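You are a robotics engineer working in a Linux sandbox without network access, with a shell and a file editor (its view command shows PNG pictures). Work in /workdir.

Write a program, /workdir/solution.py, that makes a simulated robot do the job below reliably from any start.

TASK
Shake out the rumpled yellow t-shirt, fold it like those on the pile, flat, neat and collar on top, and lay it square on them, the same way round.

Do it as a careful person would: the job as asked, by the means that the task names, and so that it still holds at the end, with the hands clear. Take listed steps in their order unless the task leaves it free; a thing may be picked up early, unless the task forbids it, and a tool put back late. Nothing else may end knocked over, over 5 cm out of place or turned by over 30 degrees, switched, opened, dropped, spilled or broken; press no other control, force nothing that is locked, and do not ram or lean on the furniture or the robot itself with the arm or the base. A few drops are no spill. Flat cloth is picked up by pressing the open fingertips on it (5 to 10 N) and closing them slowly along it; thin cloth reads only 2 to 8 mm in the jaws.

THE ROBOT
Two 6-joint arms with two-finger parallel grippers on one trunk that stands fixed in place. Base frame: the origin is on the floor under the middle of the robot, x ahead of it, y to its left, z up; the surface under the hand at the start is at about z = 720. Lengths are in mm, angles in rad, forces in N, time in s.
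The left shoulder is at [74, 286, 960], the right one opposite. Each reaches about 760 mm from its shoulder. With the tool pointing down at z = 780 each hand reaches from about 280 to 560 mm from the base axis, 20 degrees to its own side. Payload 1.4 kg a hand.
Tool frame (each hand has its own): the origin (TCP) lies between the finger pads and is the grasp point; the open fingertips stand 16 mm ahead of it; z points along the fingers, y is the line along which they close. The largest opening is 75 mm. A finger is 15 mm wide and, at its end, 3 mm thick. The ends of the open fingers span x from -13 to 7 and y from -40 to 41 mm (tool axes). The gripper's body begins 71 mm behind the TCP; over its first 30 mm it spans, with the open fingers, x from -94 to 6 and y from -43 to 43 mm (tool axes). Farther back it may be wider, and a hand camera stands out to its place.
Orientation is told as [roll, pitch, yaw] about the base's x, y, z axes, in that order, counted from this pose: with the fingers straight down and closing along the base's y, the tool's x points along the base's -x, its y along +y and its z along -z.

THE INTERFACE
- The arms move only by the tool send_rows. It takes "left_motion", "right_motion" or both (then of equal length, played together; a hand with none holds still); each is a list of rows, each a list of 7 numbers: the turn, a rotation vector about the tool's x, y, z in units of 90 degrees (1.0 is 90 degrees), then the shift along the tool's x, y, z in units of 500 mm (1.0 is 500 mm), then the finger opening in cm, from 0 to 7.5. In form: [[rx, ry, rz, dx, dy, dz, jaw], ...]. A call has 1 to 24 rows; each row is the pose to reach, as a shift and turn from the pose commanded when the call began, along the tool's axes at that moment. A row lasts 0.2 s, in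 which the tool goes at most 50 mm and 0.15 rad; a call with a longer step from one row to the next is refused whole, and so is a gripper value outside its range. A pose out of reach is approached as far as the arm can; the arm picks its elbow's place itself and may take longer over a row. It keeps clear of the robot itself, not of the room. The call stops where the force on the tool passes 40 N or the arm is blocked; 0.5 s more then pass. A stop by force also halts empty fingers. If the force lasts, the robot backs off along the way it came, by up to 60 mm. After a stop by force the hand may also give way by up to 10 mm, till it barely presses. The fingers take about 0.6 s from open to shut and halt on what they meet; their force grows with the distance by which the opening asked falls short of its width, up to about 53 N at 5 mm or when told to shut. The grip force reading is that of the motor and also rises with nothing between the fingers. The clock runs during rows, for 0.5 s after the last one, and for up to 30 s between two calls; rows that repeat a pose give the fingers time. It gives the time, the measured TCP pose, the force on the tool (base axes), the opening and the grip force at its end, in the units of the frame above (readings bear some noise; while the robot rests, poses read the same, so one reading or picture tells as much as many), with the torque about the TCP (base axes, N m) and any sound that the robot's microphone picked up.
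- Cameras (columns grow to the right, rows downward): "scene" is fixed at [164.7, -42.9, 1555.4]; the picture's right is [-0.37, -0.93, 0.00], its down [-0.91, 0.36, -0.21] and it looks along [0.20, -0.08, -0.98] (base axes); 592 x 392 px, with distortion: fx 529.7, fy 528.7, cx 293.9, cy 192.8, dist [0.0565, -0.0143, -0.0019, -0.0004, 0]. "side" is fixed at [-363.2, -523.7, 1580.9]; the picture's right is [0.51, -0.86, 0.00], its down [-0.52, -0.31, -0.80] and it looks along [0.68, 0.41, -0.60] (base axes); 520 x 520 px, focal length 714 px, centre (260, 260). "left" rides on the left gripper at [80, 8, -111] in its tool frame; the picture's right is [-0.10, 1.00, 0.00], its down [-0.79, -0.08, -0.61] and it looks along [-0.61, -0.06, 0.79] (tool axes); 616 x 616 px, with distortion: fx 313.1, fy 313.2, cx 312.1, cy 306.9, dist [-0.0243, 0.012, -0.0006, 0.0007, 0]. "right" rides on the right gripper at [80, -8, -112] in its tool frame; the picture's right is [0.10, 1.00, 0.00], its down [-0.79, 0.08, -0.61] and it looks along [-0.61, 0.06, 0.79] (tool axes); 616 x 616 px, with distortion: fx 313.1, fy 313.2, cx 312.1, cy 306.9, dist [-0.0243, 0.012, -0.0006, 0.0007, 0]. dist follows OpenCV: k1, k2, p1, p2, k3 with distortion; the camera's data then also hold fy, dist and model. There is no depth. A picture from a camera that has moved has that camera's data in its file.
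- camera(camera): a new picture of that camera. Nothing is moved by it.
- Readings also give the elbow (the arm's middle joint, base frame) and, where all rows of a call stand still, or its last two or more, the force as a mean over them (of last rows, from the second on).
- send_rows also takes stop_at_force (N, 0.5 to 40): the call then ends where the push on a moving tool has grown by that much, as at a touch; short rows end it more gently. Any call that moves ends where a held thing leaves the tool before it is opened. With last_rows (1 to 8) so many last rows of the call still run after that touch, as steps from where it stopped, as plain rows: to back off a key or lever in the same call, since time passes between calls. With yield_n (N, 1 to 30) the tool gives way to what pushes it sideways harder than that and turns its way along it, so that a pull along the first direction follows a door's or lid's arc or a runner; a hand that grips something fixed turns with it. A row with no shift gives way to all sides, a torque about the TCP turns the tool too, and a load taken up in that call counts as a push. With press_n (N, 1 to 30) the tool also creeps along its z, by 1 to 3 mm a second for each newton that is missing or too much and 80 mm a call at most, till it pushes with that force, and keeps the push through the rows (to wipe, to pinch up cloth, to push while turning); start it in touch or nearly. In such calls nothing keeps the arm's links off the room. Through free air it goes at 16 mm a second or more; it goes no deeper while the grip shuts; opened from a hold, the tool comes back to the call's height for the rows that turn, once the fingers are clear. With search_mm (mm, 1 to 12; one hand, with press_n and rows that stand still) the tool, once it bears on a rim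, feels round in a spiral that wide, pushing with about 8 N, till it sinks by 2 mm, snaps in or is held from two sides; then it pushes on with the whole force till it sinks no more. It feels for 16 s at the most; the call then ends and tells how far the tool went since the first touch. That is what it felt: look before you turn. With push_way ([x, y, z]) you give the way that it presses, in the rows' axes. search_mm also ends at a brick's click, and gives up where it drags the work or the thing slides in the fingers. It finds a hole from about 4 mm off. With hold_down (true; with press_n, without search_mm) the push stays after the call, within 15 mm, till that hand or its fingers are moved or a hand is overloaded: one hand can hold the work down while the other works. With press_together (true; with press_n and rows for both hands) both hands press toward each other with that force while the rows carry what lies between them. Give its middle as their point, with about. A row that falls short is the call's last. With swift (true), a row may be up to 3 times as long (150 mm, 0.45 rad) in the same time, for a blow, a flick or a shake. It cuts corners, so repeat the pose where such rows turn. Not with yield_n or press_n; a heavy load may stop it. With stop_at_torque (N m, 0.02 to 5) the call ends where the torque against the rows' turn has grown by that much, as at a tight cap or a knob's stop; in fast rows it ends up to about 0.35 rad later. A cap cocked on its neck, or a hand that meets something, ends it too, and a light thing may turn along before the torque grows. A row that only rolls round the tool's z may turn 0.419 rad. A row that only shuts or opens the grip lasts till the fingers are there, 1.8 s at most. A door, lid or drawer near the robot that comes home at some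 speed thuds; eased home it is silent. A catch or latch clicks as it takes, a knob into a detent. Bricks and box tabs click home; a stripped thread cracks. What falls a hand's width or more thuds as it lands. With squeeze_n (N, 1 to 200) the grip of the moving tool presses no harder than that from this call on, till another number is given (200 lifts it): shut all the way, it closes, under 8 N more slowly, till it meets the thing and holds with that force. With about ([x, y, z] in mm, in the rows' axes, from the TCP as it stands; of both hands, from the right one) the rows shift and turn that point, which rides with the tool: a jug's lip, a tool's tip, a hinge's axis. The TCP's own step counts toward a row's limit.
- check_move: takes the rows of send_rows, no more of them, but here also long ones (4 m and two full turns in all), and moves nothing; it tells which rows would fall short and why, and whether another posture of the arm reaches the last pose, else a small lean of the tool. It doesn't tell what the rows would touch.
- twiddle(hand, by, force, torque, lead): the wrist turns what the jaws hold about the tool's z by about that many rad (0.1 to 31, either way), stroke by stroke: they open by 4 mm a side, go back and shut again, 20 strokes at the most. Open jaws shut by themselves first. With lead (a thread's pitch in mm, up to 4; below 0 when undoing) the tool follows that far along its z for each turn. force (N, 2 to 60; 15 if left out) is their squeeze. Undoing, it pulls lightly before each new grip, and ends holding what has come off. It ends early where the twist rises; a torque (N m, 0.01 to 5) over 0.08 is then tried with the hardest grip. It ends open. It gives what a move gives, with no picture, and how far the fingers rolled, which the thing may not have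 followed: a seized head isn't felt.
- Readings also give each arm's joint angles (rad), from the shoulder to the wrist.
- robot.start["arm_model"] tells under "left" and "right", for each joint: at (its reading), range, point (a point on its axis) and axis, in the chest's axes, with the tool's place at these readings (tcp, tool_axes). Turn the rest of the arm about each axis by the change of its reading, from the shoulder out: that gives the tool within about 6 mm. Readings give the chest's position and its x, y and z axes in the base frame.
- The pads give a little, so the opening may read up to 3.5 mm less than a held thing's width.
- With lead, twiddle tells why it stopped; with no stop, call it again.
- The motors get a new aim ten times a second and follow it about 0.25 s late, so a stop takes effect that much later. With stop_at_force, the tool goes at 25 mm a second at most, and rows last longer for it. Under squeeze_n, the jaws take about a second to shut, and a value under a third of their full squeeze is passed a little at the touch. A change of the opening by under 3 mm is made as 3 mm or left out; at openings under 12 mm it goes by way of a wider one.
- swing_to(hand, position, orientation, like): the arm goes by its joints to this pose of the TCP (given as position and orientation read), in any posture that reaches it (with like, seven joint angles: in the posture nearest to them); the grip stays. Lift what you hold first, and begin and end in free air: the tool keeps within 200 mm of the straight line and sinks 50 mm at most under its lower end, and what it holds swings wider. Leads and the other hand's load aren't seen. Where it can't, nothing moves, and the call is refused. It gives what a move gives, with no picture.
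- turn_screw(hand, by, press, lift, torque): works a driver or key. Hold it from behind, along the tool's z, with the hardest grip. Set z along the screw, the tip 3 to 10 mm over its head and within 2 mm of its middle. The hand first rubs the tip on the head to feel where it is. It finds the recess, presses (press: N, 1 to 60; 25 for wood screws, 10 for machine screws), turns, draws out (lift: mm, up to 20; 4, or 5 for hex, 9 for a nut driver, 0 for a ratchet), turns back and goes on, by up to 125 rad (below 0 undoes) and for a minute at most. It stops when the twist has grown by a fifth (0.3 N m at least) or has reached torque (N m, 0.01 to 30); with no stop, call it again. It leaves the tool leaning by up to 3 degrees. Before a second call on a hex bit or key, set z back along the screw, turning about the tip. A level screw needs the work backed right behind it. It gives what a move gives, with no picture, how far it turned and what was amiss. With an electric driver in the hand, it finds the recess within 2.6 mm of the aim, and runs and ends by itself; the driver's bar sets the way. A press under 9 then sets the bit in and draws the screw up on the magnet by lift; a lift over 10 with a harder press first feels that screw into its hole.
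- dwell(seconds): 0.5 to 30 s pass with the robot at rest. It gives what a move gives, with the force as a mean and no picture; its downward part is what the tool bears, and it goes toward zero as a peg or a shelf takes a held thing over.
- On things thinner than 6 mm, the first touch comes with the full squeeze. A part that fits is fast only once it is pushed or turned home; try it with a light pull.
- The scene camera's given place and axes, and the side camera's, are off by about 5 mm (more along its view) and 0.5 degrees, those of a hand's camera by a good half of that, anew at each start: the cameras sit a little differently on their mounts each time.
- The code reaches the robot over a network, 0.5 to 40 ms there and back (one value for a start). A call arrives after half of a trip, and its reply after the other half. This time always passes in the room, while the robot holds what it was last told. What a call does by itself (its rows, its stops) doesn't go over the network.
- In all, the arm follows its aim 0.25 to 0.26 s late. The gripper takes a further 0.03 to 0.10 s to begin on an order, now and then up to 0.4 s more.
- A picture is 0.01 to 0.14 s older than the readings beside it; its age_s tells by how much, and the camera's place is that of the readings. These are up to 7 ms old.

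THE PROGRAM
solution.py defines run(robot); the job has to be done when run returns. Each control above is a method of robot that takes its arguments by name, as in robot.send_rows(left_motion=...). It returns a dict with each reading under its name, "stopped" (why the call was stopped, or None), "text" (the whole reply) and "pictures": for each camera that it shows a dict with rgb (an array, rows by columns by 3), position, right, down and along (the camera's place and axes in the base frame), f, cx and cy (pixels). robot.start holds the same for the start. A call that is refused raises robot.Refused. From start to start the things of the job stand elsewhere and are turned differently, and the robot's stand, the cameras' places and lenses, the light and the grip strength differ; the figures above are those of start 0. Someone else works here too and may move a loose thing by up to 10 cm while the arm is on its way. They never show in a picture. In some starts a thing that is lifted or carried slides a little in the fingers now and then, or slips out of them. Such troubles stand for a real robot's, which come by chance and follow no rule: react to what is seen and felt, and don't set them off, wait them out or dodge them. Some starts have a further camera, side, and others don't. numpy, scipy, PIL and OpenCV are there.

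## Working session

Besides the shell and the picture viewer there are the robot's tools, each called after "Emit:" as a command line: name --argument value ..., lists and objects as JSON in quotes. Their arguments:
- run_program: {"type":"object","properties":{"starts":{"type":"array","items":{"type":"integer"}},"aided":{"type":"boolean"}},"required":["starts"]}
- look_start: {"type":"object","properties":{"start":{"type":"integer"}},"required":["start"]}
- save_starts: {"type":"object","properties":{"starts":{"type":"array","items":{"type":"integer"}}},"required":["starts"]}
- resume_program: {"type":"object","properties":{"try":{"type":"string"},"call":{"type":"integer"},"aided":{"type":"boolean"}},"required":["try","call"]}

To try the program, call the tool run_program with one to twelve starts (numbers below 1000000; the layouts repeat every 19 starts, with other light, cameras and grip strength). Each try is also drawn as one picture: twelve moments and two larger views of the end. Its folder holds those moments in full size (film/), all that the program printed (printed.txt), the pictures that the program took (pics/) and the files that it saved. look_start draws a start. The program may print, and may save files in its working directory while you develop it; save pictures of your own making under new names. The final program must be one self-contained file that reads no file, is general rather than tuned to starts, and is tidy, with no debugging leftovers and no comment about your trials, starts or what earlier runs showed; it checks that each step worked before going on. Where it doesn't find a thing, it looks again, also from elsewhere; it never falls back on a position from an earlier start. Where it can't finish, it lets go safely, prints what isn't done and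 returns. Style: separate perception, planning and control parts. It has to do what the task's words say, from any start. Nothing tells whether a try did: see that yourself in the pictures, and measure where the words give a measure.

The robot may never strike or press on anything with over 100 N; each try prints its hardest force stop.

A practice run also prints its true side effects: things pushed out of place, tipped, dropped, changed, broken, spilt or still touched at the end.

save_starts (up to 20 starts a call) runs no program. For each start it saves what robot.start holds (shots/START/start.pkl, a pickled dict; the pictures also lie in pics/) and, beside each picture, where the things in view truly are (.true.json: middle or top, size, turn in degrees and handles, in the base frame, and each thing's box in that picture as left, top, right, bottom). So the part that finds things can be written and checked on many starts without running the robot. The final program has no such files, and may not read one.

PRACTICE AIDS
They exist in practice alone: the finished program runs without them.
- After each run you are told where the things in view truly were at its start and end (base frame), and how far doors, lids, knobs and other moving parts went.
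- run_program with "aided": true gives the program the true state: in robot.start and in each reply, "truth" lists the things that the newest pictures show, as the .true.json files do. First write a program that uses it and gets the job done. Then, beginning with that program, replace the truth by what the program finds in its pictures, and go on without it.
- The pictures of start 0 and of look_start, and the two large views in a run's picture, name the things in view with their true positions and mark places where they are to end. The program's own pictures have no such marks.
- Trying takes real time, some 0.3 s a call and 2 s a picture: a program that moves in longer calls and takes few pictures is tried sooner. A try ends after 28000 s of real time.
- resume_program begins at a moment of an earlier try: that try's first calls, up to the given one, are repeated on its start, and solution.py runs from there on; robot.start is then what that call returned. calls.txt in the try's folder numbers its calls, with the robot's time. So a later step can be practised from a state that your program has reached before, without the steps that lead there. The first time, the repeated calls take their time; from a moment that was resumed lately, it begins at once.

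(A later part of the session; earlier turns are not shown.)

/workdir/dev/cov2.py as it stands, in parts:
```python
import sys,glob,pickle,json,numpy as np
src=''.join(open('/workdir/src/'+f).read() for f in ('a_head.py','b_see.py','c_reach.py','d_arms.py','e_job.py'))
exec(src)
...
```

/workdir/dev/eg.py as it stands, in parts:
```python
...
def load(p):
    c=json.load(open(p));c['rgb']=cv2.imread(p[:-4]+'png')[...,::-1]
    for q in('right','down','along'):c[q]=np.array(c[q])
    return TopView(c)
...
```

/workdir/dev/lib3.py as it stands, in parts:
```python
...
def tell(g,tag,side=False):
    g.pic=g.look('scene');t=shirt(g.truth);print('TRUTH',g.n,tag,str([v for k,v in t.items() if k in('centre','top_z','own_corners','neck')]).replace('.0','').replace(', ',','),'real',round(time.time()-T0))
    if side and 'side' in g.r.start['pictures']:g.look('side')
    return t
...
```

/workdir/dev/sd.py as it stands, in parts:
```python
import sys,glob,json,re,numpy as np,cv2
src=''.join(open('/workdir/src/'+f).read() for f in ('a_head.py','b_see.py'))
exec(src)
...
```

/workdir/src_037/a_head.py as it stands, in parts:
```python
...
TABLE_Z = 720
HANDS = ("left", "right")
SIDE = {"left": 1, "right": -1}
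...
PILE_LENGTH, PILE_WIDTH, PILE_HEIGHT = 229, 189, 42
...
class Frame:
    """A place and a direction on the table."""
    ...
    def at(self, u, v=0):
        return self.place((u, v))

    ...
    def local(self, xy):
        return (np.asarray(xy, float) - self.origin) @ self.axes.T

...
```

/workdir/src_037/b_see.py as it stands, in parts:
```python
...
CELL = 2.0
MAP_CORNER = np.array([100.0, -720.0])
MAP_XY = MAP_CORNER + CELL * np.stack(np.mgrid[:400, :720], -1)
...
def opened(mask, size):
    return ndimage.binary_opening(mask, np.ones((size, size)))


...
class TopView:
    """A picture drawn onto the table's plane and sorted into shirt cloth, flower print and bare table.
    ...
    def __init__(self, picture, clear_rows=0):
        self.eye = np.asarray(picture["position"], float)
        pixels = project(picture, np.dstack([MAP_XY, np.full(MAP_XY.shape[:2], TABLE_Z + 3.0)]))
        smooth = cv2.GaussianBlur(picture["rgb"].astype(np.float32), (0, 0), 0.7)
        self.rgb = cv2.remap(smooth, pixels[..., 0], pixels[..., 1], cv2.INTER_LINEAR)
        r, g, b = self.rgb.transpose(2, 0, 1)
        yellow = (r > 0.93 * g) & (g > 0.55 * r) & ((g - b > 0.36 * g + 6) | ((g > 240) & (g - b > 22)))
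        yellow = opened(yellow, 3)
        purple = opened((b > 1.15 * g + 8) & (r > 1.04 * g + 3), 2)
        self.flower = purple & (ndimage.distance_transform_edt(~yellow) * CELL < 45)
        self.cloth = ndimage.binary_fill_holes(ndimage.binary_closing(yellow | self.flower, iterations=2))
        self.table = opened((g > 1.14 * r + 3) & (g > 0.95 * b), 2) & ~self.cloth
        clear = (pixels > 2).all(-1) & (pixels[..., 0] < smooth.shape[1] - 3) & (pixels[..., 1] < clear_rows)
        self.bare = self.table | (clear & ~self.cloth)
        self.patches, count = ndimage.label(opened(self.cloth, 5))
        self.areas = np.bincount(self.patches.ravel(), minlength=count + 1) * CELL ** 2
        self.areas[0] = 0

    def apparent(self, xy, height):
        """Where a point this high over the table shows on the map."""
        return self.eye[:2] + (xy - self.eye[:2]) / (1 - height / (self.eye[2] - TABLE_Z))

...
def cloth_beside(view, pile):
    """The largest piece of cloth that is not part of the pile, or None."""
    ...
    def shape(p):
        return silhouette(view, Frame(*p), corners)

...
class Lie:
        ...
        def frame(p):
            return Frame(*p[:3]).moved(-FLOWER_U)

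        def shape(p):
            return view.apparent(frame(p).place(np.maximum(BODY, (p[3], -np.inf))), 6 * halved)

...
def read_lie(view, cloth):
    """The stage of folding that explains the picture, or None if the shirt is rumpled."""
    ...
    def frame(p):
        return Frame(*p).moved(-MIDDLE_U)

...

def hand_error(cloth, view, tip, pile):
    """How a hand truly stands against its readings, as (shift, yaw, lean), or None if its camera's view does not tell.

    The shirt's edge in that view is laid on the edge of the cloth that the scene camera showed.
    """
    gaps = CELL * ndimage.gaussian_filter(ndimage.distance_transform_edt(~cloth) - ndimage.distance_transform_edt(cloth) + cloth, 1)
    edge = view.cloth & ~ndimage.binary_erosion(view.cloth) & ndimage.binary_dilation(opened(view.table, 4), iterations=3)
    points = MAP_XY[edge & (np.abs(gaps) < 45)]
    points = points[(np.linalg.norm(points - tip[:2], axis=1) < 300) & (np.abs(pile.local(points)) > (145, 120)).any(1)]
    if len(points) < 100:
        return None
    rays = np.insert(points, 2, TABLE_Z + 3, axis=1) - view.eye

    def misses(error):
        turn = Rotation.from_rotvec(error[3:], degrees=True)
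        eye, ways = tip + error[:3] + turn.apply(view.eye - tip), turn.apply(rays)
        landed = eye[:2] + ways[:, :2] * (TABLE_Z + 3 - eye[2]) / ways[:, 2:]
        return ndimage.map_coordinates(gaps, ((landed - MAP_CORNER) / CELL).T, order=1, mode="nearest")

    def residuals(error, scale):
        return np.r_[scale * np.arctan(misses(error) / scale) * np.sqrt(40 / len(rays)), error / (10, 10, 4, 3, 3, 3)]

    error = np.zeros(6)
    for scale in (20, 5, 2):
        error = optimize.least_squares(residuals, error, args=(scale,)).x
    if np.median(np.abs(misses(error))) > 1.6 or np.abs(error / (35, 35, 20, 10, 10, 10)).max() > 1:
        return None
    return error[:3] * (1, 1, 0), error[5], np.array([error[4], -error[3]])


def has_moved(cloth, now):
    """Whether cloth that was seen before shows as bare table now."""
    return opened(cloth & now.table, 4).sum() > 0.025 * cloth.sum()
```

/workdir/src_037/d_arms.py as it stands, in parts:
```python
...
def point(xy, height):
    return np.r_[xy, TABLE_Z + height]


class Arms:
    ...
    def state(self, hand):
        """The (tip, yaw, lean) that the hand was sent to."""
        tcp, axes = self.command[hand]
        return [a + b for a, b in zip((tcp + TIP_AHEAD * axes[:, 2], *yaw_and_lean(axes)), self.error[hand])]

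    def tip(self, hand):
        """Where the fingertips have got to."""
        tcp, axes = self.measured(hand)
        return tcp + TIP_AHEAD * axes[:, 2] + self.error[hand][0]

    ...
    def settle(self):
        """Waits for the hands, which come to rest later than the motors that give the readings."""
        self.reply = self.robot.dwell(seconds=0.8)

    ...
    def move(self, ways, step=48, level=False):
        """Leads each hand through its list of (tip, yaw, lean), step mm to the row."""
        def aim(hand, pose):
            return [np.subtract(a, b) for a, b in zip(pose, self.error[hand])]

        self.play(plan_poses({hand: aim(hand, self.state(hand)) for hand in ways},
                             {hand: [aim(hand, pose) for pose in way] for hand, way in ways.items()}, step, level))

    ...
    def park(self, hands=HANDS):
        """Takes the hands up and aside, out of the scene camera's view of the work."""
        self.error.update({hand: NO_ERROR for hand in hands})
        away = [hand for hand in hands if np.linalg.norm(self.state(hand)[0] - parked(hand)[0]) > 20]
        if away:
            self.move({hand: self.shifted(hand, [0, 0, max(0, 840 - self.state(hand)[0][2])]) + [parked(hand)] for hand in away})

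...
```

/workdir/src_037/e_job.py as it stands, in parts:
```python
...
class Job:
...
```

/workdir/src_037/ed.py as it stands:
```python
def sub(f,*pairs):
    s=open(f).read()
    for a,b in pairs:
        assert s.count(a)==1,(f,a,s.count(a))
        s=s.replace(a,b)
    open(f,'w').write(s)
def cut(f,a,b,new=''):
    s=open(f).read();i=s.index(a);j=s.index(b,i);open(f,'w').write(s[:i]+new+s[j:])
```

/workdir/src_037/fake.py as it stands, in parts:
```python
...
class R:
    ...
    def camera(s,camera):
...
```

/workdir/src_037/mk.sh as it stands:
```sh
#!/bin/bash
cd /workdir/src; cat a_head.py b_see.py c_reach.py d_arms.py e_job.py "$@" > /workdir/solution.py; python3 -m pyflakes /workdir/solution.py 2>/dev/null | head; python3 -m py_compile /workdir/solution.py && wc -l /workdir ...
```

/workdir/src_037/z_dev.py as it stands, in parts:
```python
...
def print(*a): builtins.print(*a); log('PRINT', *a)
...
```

View /workdir/m1.png

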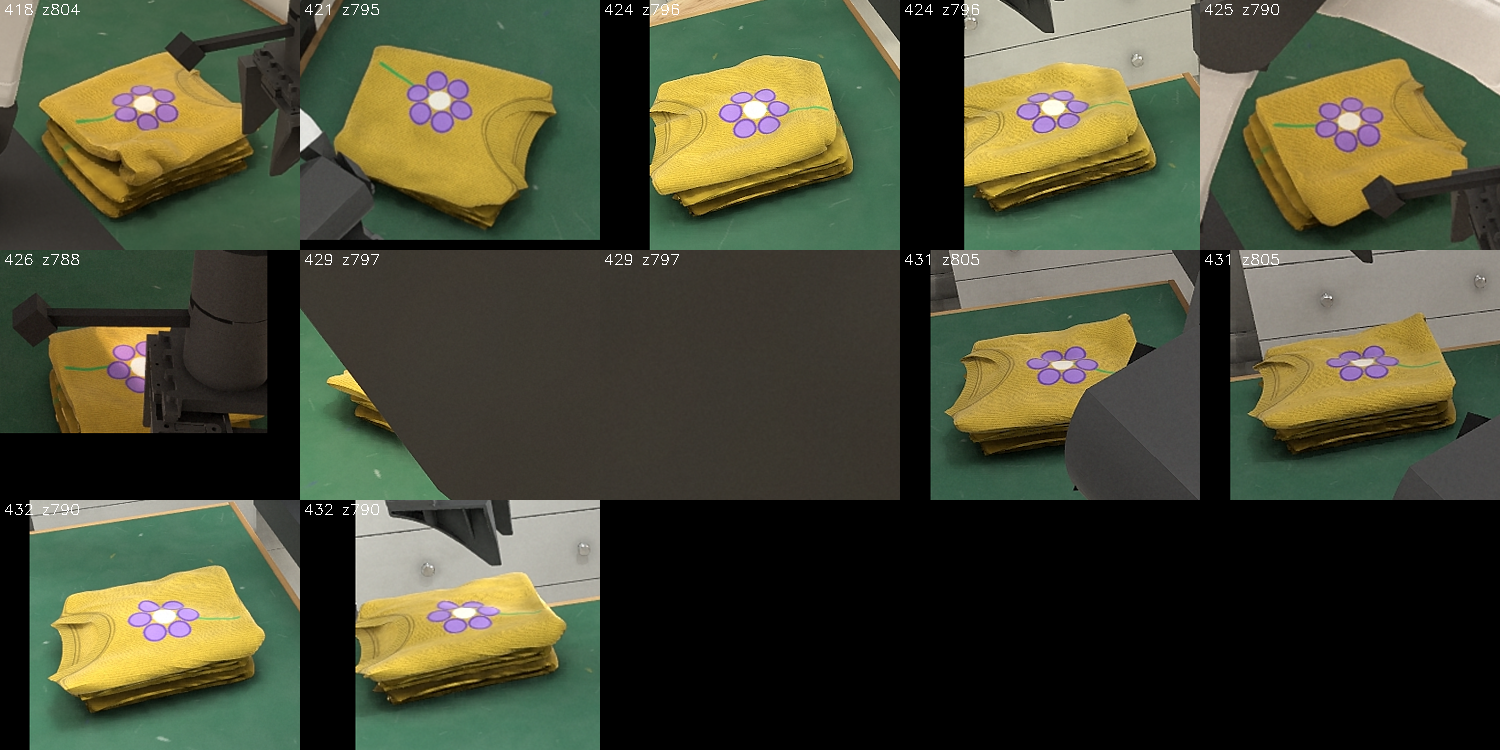

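```bash
cd /workdir/src; cat ed.py; cat > e1.py <<'E'
from ed import *
sub('b_see.py',
('''        self.rgb = cv2.remap(smooth, pixels[..., 0], pixels[..., 1], cv2.INTER_LINEAR)
        r, g, b''','''        self.rgb = cv2.remap(smooth, pixels[..., 0], pixels[..., 1], cv2.INTER_LINEAR)
        self.seen = ((pixels > 2) & (pixels < np.subtract(smooth.shape[1::-1], 3))).all(-1)
        self.clear = self.seen & (pixels[..., 1] < clear_rows)
        self.sort()

    def sort(self):
        r, g, b'''),
('''        clear = (pixels > 2).all(-1) & (pixels[..., 0] < smooth.shape[1] - 3) & (pixels[..., 1] < clear_rows)
        self.bare = self.table | (clear & ~self.cloth)
''','''        self.bare = self.table | (self.clear & ~self.cloth)
'''),
('''    def apparent(self''','''    def fill(self, other, where):
        """Takes over from another view the masked cells that this one does not see."""
        self.rgb[where & ~self.seen] = other.rgb[where & ~self.seen]
        self.sort()

    def cut_through(self, cloth):
        """The places at which the picture's border runs through the cloth."""
        return MAP_XY[ndimage.binary_dilation(cloth & self.seen) & ~self.seen]

    def apparent(self'''))
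E
python3 e1.py; cat > x8.py <<'E'

def run(robot):
    import pickle
    job = Job(robot); arms = job.arms; arms.park(); out = {}
    r = robot.camera(camera='scene'); out['scene'] = r['pictures']['scene']; out['truth'] = r.get('truth')
    for hand in HANDS:
        for k, (x, y, h) in enumerate([(430, 110, 400), (430, 30, 400)]):
            arms.move({hand: [(point((x, y * SIDE[hand]), h), -90 * SIDE[hand], (0, 0))]}); arms.settle()
            out[hand, k] = (robot.camera(camera=hand)['pictures'][hand], arms.tip(hand), arms.state(hand))
        arms.park()
    pickle.dump(out, open('survey.pkl', 'wb'))
E
bash mk.sh x8.py
```

```text
def sub(f,*pairs):
    s=open(f).read()
    for a,b in pairs:
        assert s.count(a)==1,(f,a,s.count(a))
        s=s.replace(a,b)
    open(f,'w').write(s)
def cut(f,a,b,new=''):
    s=open(f).read();i=s.index(a);j=s.index(b,i);open(f,'w').write(s[:i]+new+s[j:])
1072 /workdir/solution.py
```

Emit:
run_program --starts '[11,16,50001,1002,13,474,2013,1]' --aided true

```text
start 11: the program ran to its end; ended at 24 s after 16 calls; force stops 0; side effects: none; picture: runs/039_start11/film.png
truly, at the start (base frame, mm): yellow t-shirt middle [554.0, -95.0, 722.0], its own corners (two of the hem, then the upper outer ends) [[325.0, 74.0, 722.0], [321.0, -259.0, 722.0], [666.0, -349.0, 723.0], [672.0, 156.0, 723.0]], the middle of its top edge [757.0, -98.0, 722.0], 100% lying open; checked tea towel middle [464.0, 360.0, 733.0], its own corners [[303.0, 254.0, 721.0], [587.0, 213.0, 721.0], [617.0, 466.0, 721.0], [340.0, 479.0, 721.0]], 48% lying open; folded yellow t-shirt middle [471.0, -488.0, 751.0], turned -89.0 degrees; folded yellow t-shirt middle [469.0, -485.0, 730.0], turned -91.0 degrees
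truly, at the end (base frame, mm): yellow t-shirt middle [554.0, -95.0, 722.0], its own corners (two of the hem, then the upper outer ends) [[325.0, 74.0, 722.0], [321.0, -259.0, 722.0], [666.0, -349.0, 723.0], [672.0, 156.0, 723.0]], the middle of its top edge [757.0, -98.0, 722.0], 100% lying open; folded yellow t-shirt middle [471.0, -488.0, 751.0], turned -89.0 degrees; checked tea towel middle [464.0, 360.0, 733.0], its own corners [[303.0, 254.0, 721.0], [587.0, 213.0, 721.0], [617.0, 466.0, 721.0], [340.0, 479.0, 721.0]], 48% lying open; folded yellow t-shirt middle [469.0, -485.0, 730.0], turned -91.0 degrees

start 16: the program ran to its end; ended at 24 s after 16 calls; force stops 0; side effects: none; picture: runs/039_start16/film.png
truly, at the start (base frame, mm): yellow t-shirt middle [546.0, 69.0, 722.0], its own corners (two of the hem, then the upper outer ends) [[301.0, 214.0, 722.0], [330.0, -117.0, 722.0], [682.0, -173.0, 723.0], [638.0, 330.0, 723.0]], the middle of its top edge [748.0, 86.0, 722.0], 100% lying open; folded yellow t-shirt middle [471.0, -338.0, 751.0], turned -89.0 degrees; folded yellow t-shirt middle [469.0, -335.0, 730.0], turned -91.0 degrees
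truly, at the end (base frame, mm): yellow t-shirt middle [546.0, 69.0, 722.0], its own corners (two of the hem, then the upper outer ends) [[301.0, 214.0, 722.0], [330.0, -117.0, 722.0], [682.0, -173.0, 723.0], [638.0, 330.0, 723.0]], the middle of its top edge [748.0, 86.0, 722.0], 100% lying open; folded yellow t-shirt middle [471.0, -338.0, 751.0], turned -89.0 degrees; folded yellow t-shirt middle [469.0, -335.0, 730.0], turned -91.0 degrees; checked tea towel middle [464.0, 510.0, 733.0], its own corners [[303.0, 404.0, 721.0], [587.0, 364.0, 721.0], [617.0, 617.0, 721.0], [339.0, 629.0, 721.0]], 48% lying open

start 50001: the program ran to its end; ended at 24 s after 16 calls; force stops 0; side effects: none; picture: runs/039_start50001/film.png
truly, at the start (base frame, mm): yellow t-shirt middle [384.0, -42.0, 722.0], its own corners (two of the hem, then the upper outer ends) [[154.0, 126.0, 722.0], [152.0, -207.0, 722.0], [497.0, -295.0, 723.0], [500.0, 209.0, 723.0]], the middle of its top edge [587.0, -43.0, 722.0], 100% lying open; folded yellow t-shirt middle [371.0, -438.0, 751.0], turned -89.0 degrees; folded yellow t-shirt middle [369.0, -435.0, 730.0], turned -91.0 degrees; checked tea towel middle [364.0, 410.0, 733.0], its own corners [[203.0, 304.0, 721.0], [487.0, 263.0, 721.0], [517.0, 516.0, 721.0], [240.0, 529.0, 721.0]], 48% lying open
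truly, at the end (base frame, mm): yellow t-shirt middle [384.0, -42.0, 722.0], its own corners (two of the hem, then the upper outer ends) [[154.0, 126.0, 722.0], [152.0, -207.0, 722.0], [497.0, -295.0, 723.0], [500.0, 209.0, 723.0]], the middle of its top edge [587.0, -43.0, 722.0], 100% lying open; folded yellow t-shirt middle [371.0, -438.0, 751.0], turned -89.0 degrees; checked tea towel middle [364.0, 410.0, 733.0], its own corners [[203.0, 304.0, 721.0], [487.0, 263.0, 721.0], [517.0, 516.0, 721.0], [240.0, 529.0, 721.0]], 48% lying open; folded yellow t-shirt middle [369.0, -435.0, 730.0], turned -91.0 degrees

start 1002: the program ran to its end; ended at 24 s after 16 calls; force stops 0; side effects: none; picture: runs/039_start1002/film.png
truly, at the start (base frame, mm): yellow t-shirt middle [394.0, -85.0, 722.0], its own corners (two of the hem, then the upper outer ends) [[168.0, 88.0, 722.0], [157.0, -244.0, 722.0], [501.0, -341.0, 723.0], [516.0, 163.0, 723.0]], the middle of its top edge [597.0, -92.0, 722.0], 100% lying open; folded yellow t-shirt middle [371.0, -488.0, 751.0], turned -89.0 degrees; folded yellow t-shirt middle [369.0, -485.0, 730.0], turned -91.0 degrees; checked tea towel middle [364.0, 360.0, 733.0], its own corners [[203.0, 254.0, 721.0], [487.0, 213.0, 721.0], [517.0, 466.0, 721.0], [240.0, 479.0, 721.0]], 48% lying open
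truly, at the end (base frame, mm): yellow t-shirt middle [394.0, -85.0, 722.0], its own corners (two of the hem, then the upper outer ends) [[168.0, 88.0, 722.0], [157.0, -244.0, 722.0], [501.0, -341.0, 723.0], [516.0, 163.0, 723.0]], the middle of its top edge [597.0, -92.0, 722.0], 100% lying open; folded yellow t-shirt middle [371.0, -488.0, 751.0], turned -89.0 degrees; checked tea towel middle [364.0, 360.0, 733.0], its own corners [[203.0, 254.0, 721.0], [487.0, 213.0, 721.0], [517.0, 466.0, 721.0], [240.0, 479.0, 721.0]], 48% lying open; folded yellow t-shirt middle [369.0, -485.0, 730.0], turned -91.0 degrees

start 13: the program ran to its end; ended at 24 s after 16 calls; force stops 0; side effects: none; picture: runs/039_start13/film.png
truly, at the start (base frame, mm): yellow t-shirt middle [415.0, 63.0, 722.0], its own corners (two of the hem, then the upper outer ends) [[182.0, 227.0, 722.0], [186.0, -106.0, 722.0], [533.0, -188.0, 723.0], [527.0, 317.0, 723.0]], the middle of its top edge [618.0, 65.0, 722.0], 100% lying open; folded yellow t-shirt middle [371.0, -338.0, 751.0], turned -89.0 degrees; folded yellow t-shirt middle [369.0, -335.0, 730.0], turned -91.0 degrees; checked tea towel middle [364.0, 510.0, 733.0], its own corners [[203.0, 404.0, 721.0], [487.0, 363.0, 721.0], [517.0, 616.0, 721.0], [240.0, 629.0, 721.0]], 48% lying open
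truly, at the end (base frame, mm): yellow t-shirt middle [415.0, 63.0, 722.0], its own corners (two of the hem, then the upper outer ends) [[182.0, 227.0, 722.0], [186.0, -106.0, 722.0], [533.0, -188.0, 723.0], [527.0, 317.0, 723.0]], the middle of its top edge [618.0, 65.0, 722.0], 100% lying open; folded yellow t-shirt middle [371.0, -338.0, 751.0], turned -89.0 degrees; folded yellow t-shirt middle [369.0, -335.0, 730.0], turned -91.0 degrees; checked tea towel middle [364.0, 510.0, 733.0], its own corners [[203.0, 404.0, 721.0], [487.0, 363.0, 721.0], [517.0, 616.0, 721.0], [240.0, 629.0, 721.0]], 48% lying open

start 474: the program ran to its end; ended at 25 s after 16 calls; force stops 0; side effects: none; picture: runs/039_start474/film.png
truly, at the start (base frame, mm): yellow t-shirt middle [302.0, 144.0, 747.0], its own corners (two of the hem, then the upper outer ends) [[294.0, 137.0, 721.0], [351.0, 153.0, 721.0], [390.0, 163.0, 722.0], [213.0, 121.0, 721.0]], the middle of its top edge [403.0, 108.0, 723.0], 24% lying open; folded yellow t-shirt middle [371.0, -388.0, 751.0], turned -89.0 degrees; folded yellow t-shirt middle [369.0, -385.0, 730.0], turned -91.0 degrees
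truly, at the end (base frame, mm): yellow t-shirt middle [302.0, 144.0, 747.0], its own corners (two of the hem, then the upper outer ends) [[294.0, 137.0, 721.0], [351.0, 153.0, 721.0], [390.0, 163.0, 722.0], [213.0, 121.0, 721.0]], the middle of its top edge [403.0, 108.0, 723.0], 24% lying open; folded yellow t-shirt middle [371.0, -388.0, 751.0], turned -89.0 degrees; checked tea towel middle [364.0, 460.0, 733.0], its own corners [[203.0, 354.0, 721.0], [487.0, 313.0, 721.0], [517.0, 566.0, 721.0], [240.0, 579.0, 721.0]], 48% lying open; folded yellow t-shirt middle [369.0, -385.0, 730.0], turned -91.0 degrees

start 2013: the program ran to its end; ended at 24 s after 16 calls; force stops 0; side effects: none; picture: runs/039_start2013/film.png
truly, at the start (base frame, mm): yellow t-shirt middle [302.0, 144.0, 747.0], its own corners (two of the hem, then the upper outer ends) [[294.0, 137.0, 721.0], [351.0, 153.0, 721.0], [390.0, 163.0, 722.0], [213.0, 121.0, 721.0]], the middle of its top edge [403.0, 108.0, 723.0], 24% lying open; checked tea towel middle [364.0, 460.0, 733.0], its own corners [[203.0, 354.0, 721.0], [487.0, 313.0, 721.0], [517.0, 566.0, 721.0], [240.0, 579.0, 721.0]], 48% lying open; folded yellow t-shirt middle [371.0, -388.0, 751.0], turned -89.0 degrees; folded yellow t-shirt middle [369.0, -385.0, 730.0], turned -91.0 degrees
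truly, at the end (base frame, mm): yellow t-shirt middle [302.0, 144.0, 747.0], its own corners (two of the hem, then the upper outer ends) [[294.0, 137.0, 721.0], [351.0, 153.0, 721.0], [390.0, 163.0, 722.0], [213.0, 121.0, 721.0]], the middle of its top edge [403.0, 108.0, 723.0], 24% lying open; folded yellow t-shirt middle [371.0, -388.0, 751.0], turned -89.0 degrees; folded yellow t-shirt middle [369.0, -385.0, 730.0], turned -91.0 degrees; checked tea towel middle [364.0, 460.0, 733.0], its own corners [[203.0, 354.0, 721.0], [487.0, 313.0, 721.0], [517.0, 566.0, 721.0], [240.0, 579.0, 721.0]], 48% lying open

start 1: the program ran to its end; ended at 24 s after 16 calls; force stops 0; side effects: none; picture: runs/039_start1/film.png
truly, at the start (base frame, mm): yellow t-shirt middle [421.0, 15.0, 722.0], its own corners (two of the hem, then the upper outer ends) [[183.0, 172.0, 722.0], [197.0, -161.0, 722.0], [546.0, -232.0, 722.0], [525.0, 272.0, 723.0]], the middle of its top edge [624.0, 23.0, 722.0], 100% lying open; folded yellow t-shirt middle [371.0, -388.0, 751.0], turned -89.0 degrees; checked tea towel middle [364.0, 460.0, 733.0], its own corners [[203.0, 354.0, 721.0], [487.0, 313.0, 721.0], [517.0, 566.0, 721.0], [240.0, 579.0, 721.0]], 48% lying open; folded yellow t-shirt middle [369.0, -385.0, 730.0], turned -91.0 degrees
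truly, at the end (base frame, mm): yellow t-shirt middle [421.0, 15.0, 722.0], its own corners (two of the hem, then the upper outer ends) [[183.0, 172.0, 722.0], [197.0, -161.0, 722.0], [546.0, -232.0, 722.0], [525.0, 272.0, 723.0]], the middle of its top edge [624.0, 23.0, 722.0], 100% lying open; folded yellow t-shirt middle [371.0, -388.0, 751.0], turned -89.0 degrees; checked tea towel middle [364.0, 460.0, 733.0], its own corners [[203.0, 354.0, 721.0], [487.0, 313.0, 721.0], [517.0, 566.0, 721.0], [240.0, 579.0, 721.0]], 48% lying open; folded yellow t-shirt middle [369.0, -385.0, 730.0], turned -91.0 degrees
```

```bash
cd /workdir/src; cat > e2.py <<'E'
from ed import *
cut('b_see.py','def hand_error(','def has_moved(','''def camera_error(cloth, view, tip, usable):
    """How a hand truly stands against its readings, as a shift and a turn about its tip, or None if its view does not tell.

    The shirt's edge in the usable cells of that view is laid on the edge of the cloth that the scene camera showed.
    """
    gaps = CELL * ndimage.gaussian_filter(ndimage.distance_transform_edt(~cloth) - ndimage.distance_transform_edt(cloth) + cloth, 1)
    edge = view.cloth & ~ndimage.binary_erosion(view.cloth) & ndimage.binary_dilation(opened(view.table, 4), iterations=3)
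    points = MAP_XY[edge & usable & (np.abs(gaps) < 45)]
    if len(points) < 100:
        return None
    rays = np.insert(points, 2, TABLE_Z + 3, axis=1) - view.eye

    def misses(error):
        turn = Rotation.from_rotvec(error[3:], degrees=True)
        eye, ways = tip + error[:3] + turn.apply(view.eye - tip), turn.apply(rays)
        landed = eye[:2] + ways[:, :2] * (TABLE_Z + 3 - eye[2]) / ways[:, 2:]
        return ndimage.map_coordinates(gaps, ((landed - MAP_CORNER) / CELL).T, order=1, mode="nearest")

    def residuals(error, scale):
        return np.r_[scale * np.arctan(misses(error) / scale) * np.sqrt(40 / len(rays)), error / (10, 10, 4, 3, 3, 3)]

    error = np.zeros(6)
    for scale in (20, 5, 2):
        error = optimize.least_squares(residuals, error, args=(scale,)).x
    plausible = np.median(np.abs(misses(error))) <= 1.6 and np.abs(error / (35, 35, 20, 10, 10, 10)).max() <= 1
    return error if plausible else None


def clear_of(pile, margin):
    """The map cells that lie further than the margin from the pile."""
    return (np.abs(pile.local(MAP_XY)) > np.array([PILE_LENGTH, PILE_WIDTH]) / 2 + margin).any(-1)


def hand_error(cloth, view, tip, pile):
    """The error of a hand that stands low over the cloth, as (shift, yaw, lean), or None."""
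    error = camera_error(cloth, view, tip, clear_of(pile, 28) & (np.linalg.norm(MAP_XY - tip[:2], axis=-1) < 300))
    return None if error is None else (error[:3] * (1, 1, 0), error[5], np.array([error[4], -error[3]]))


def complete(scene, cloth, picture, tip, pile):
    """Fills in what the scene camera does not see from the picture of a hand, if the two can be matched."""
    error = camera_error(cloth, TopView(picture), tip, clear_of(pile, 60) & ndimage.binary_erosion(scene.seen, iterations=10))
    if error is not None:
        turn = Rotation.from_rotvec(error[3:], degrees=True)
        axes = {axis: turn.apply(picture[axis]) for axis in ("right", "down", "along")}
        position = tip + error[:3] + turn.apply(picture["position"] - tip)
        scene.fill(TopView({**picture, **axes, "position": position}), clear_of(pile, 60))


''')
E
python3 e2.py; cd ../dev; cat > sv.py <<'E'
import sys,glob,pickle,json,numpy as np
src=''.join(open('/workdir/src/'+f).read() for f in ('a_head.py','b_see.py','c_reach.py','d_arms.py','e_job.py'))
exec(src.replace("    return error if plausible","    print('   n',len(points),'med %.1f'%np.median(np.abs(misses(error))),error.round(1),plausible)\n    return error if plausible"))
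ims=[]
def show(v,t):
    im=v.rgb.clip(0,255).astype(np.uint8).copy(); e=v.cloth&~ndimage.binary_erosion(v.cloth); im[e]=(255,0,0); im[v.seen&~ndimage.binary_erosion(v.seen)]=255
    im=cv2.resize(im[::-1,::-1],(360,200),interpolation=cv2.INTER_AREA); cv2.putText(im,t,(3,14),0,0.5,(255,255,255)); ims.append(im)
for d in sorted(glob.glob('/workdir/runs/039_*'),key=lambda d:int(d.split('start')[-1])):
    s=int(d.split('start')[-1]); o=pickle.load(open(d+'/survey.pkl','rb')); L=s%19
    py={0:-488,8:-488,11:-488,14:-488,13:-338,15:-338,16:-338,17:-288}.get(L,-388 if L in(1,3,6,10,18) else -438)
    pile=Frame(421 if L in(4,8) else 471 if L in(11,16) else 371,py,0)
    v=TopView(o['scene']); cloth=cloth_beside(v,pile); c=v.cut_through(cloth); print(s,'cut',len(c),c.mean(0).round() if len(c) else '',MAP_XY[cloth].mean(0).round(), read_lie(v,cloth) and read_lie(v,cloth).frame.at(432).round())
    for hand in HANDS:
      for k in (0,1):
        v=TopView(o['scene']); p,tip,st=o[hand,k]
        complete(v,cloth,p,tip,pile)
        if k==0: show(TopView(p),f'{s} {hand}'); show(v,'merged')
        l=read_lie(v,cloth_beside(v,pile)); print('     ',hand,k,l and l.frame.at(432).round())
g=np.vstack([np.hstack(ims[i:i+4]) for i in range(0,len(ims),4)]); cv2.imwrite('/workdir/m1.png',g[...,::-1])
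E
python3 sv.py
```

```text
1 cut 112 [612.  15.] [412.  14.] [621.  24.]
   n 341 med 0.6 [ 9.3 -6.6 -0.6  0.6  2.1  0.9] True
      left 0 [623.  24.]
   n 254 med 0.4 [-2.1 -7.6 -4.3  1.1  1.2  1.8] True
      left 1 [621.  23.]
   n 430 med 0.6 [ 3.9  5.8  0.4  0.9 -1.1 -3.3] True
      right 0 [620.  24.]
   n 262 med 0.5 [ 1.8 12.4 -1.5  0.4 -1.  -3.4] True
      right 1 [620.  24.]
11 cut 208 [525.  53.] [ 532. -110.] [745. -93.]
   n 435 med 0.5 [-15.9   3.2   0.5  -1.5   0.6   5.6] True
      left 0 [746. -89.]
   n 478 med 0.6 [-14.7   4.2  -0.6  -1.4   1.2   5.4] True
      left 1 [745. -90.]
   n 244 med 0.9 [-17.8   5.5  -8.1   3.5   0.5  -6. ] True
      right 0 [746. -89.]
      right 1 [745. -93.]
13 cut 7 [ 186. -107.] [402.  59.] [605.  60.]
   n 329 med 0.5 [-2.5 -0.2 -4.4  2.4 -0.9 -0.7] True
      left 0 [606.  60.]
   n 229 med 0.6 [-0.5 -1.7 -4.6  2.8 -1.1 -0.5] True
      left 1 [605.  60.]
   n 619 med 0.6 [-5.5  0.5 -5.1  0.5  0.  -4.2] True
      right 0 [606.  60.]
   n 406 med 0.6 [-6.6  5.3 -4.3 -0.1  0.2 -4.2] True
      right 1 [606.  60.]
16 cut 134 [617.  12.] [500.  99.] [737.  87.]
   n 222 med 0.4 [-13.1   3.3   6.5   2.3  -1.1   0.7] True
      left 0 [741.  86.]
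   n 152 med 0.3 [-7.9 -1.7 -0.8  2.6 -0.7  0.7] True
      left 1 [738.  87.]
   n 488 med 0.7 [-3.6  0.7  9.6 -2.   0.3 -0.3] True
      right 0 [740.  90.]
   n 434 med 0.6 [-4.   3.1  9.  -2.3  0.  -0.4] True
      right 1 [740.  89.]
474 cut 0  [304. 143.] None
   n 127 med 0.8 [ 4.3  2.6  0.7 -1.   3.  -1. ] True
      left 0 None
      left 1 None
   n 191 med 1.0 [ 5.8 -2.3  3.2 -3.3 -1.   5.4] True
      right 0 None
   n 226 med 0.8 [ 0.7 -7.3  2.9 -3.  -2.2  4.8] True
      right 1 None
1002 cut 0  [390. -87.] [596. -91.]
   n 502 med 0.5 [ 6.7 -3.5  3.6  1.3 -1.1 -1. ] True
      left 0 [596. -91.]
   n 360 med 0.5 [ 7.8 -6.   2.8  1.6 -1.5 -1. ] True
      left 1 [596. -91.]
   n 318 med 0.5 [-4.  -4.5 -3.6 -4.1  1.2 -0.5] True
      right 0 [596. -91.]
   n 253 med 0.5 [-3.1 -4.3 -5.9 -4.5  0.9 -0.6] True
      right 1 [596. -91.]
2013 cut 0  [313. 153.] None
   n 161 med 0.9 [ 0.7 10.5  5.1 -1.1  2.3 -1.3] True
      left 0 None
      left 1 None
   n 203 med 0.9 [11.4 -1.8  3.5 -3.3 -0.1  4.3] True
      right 0 None
   n 237 med 0.8 [ 9.5 -8.   1.5 -3.1 -1.   3.7] True
      right 1 None
50001 cut 121 [ 450. -194.] [366. -31.] [580. -48.]
   n 282 med 0.5 [ 2.5  2.  -0.6  0.7  2.5 -2.5] True
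      left 0 [581. -53.]
      left 1 [580. -48.]
   n 386 med 0.5 [10.9 -3.9  9.  -1.8 -2.2  3.5] True
      right 0 [580. -50.]
   n 324 med 0.5 [ 8.9 -0.4  9.6 -2.1 -2.9  3.2] True
      right 1 [580. -48.]
```

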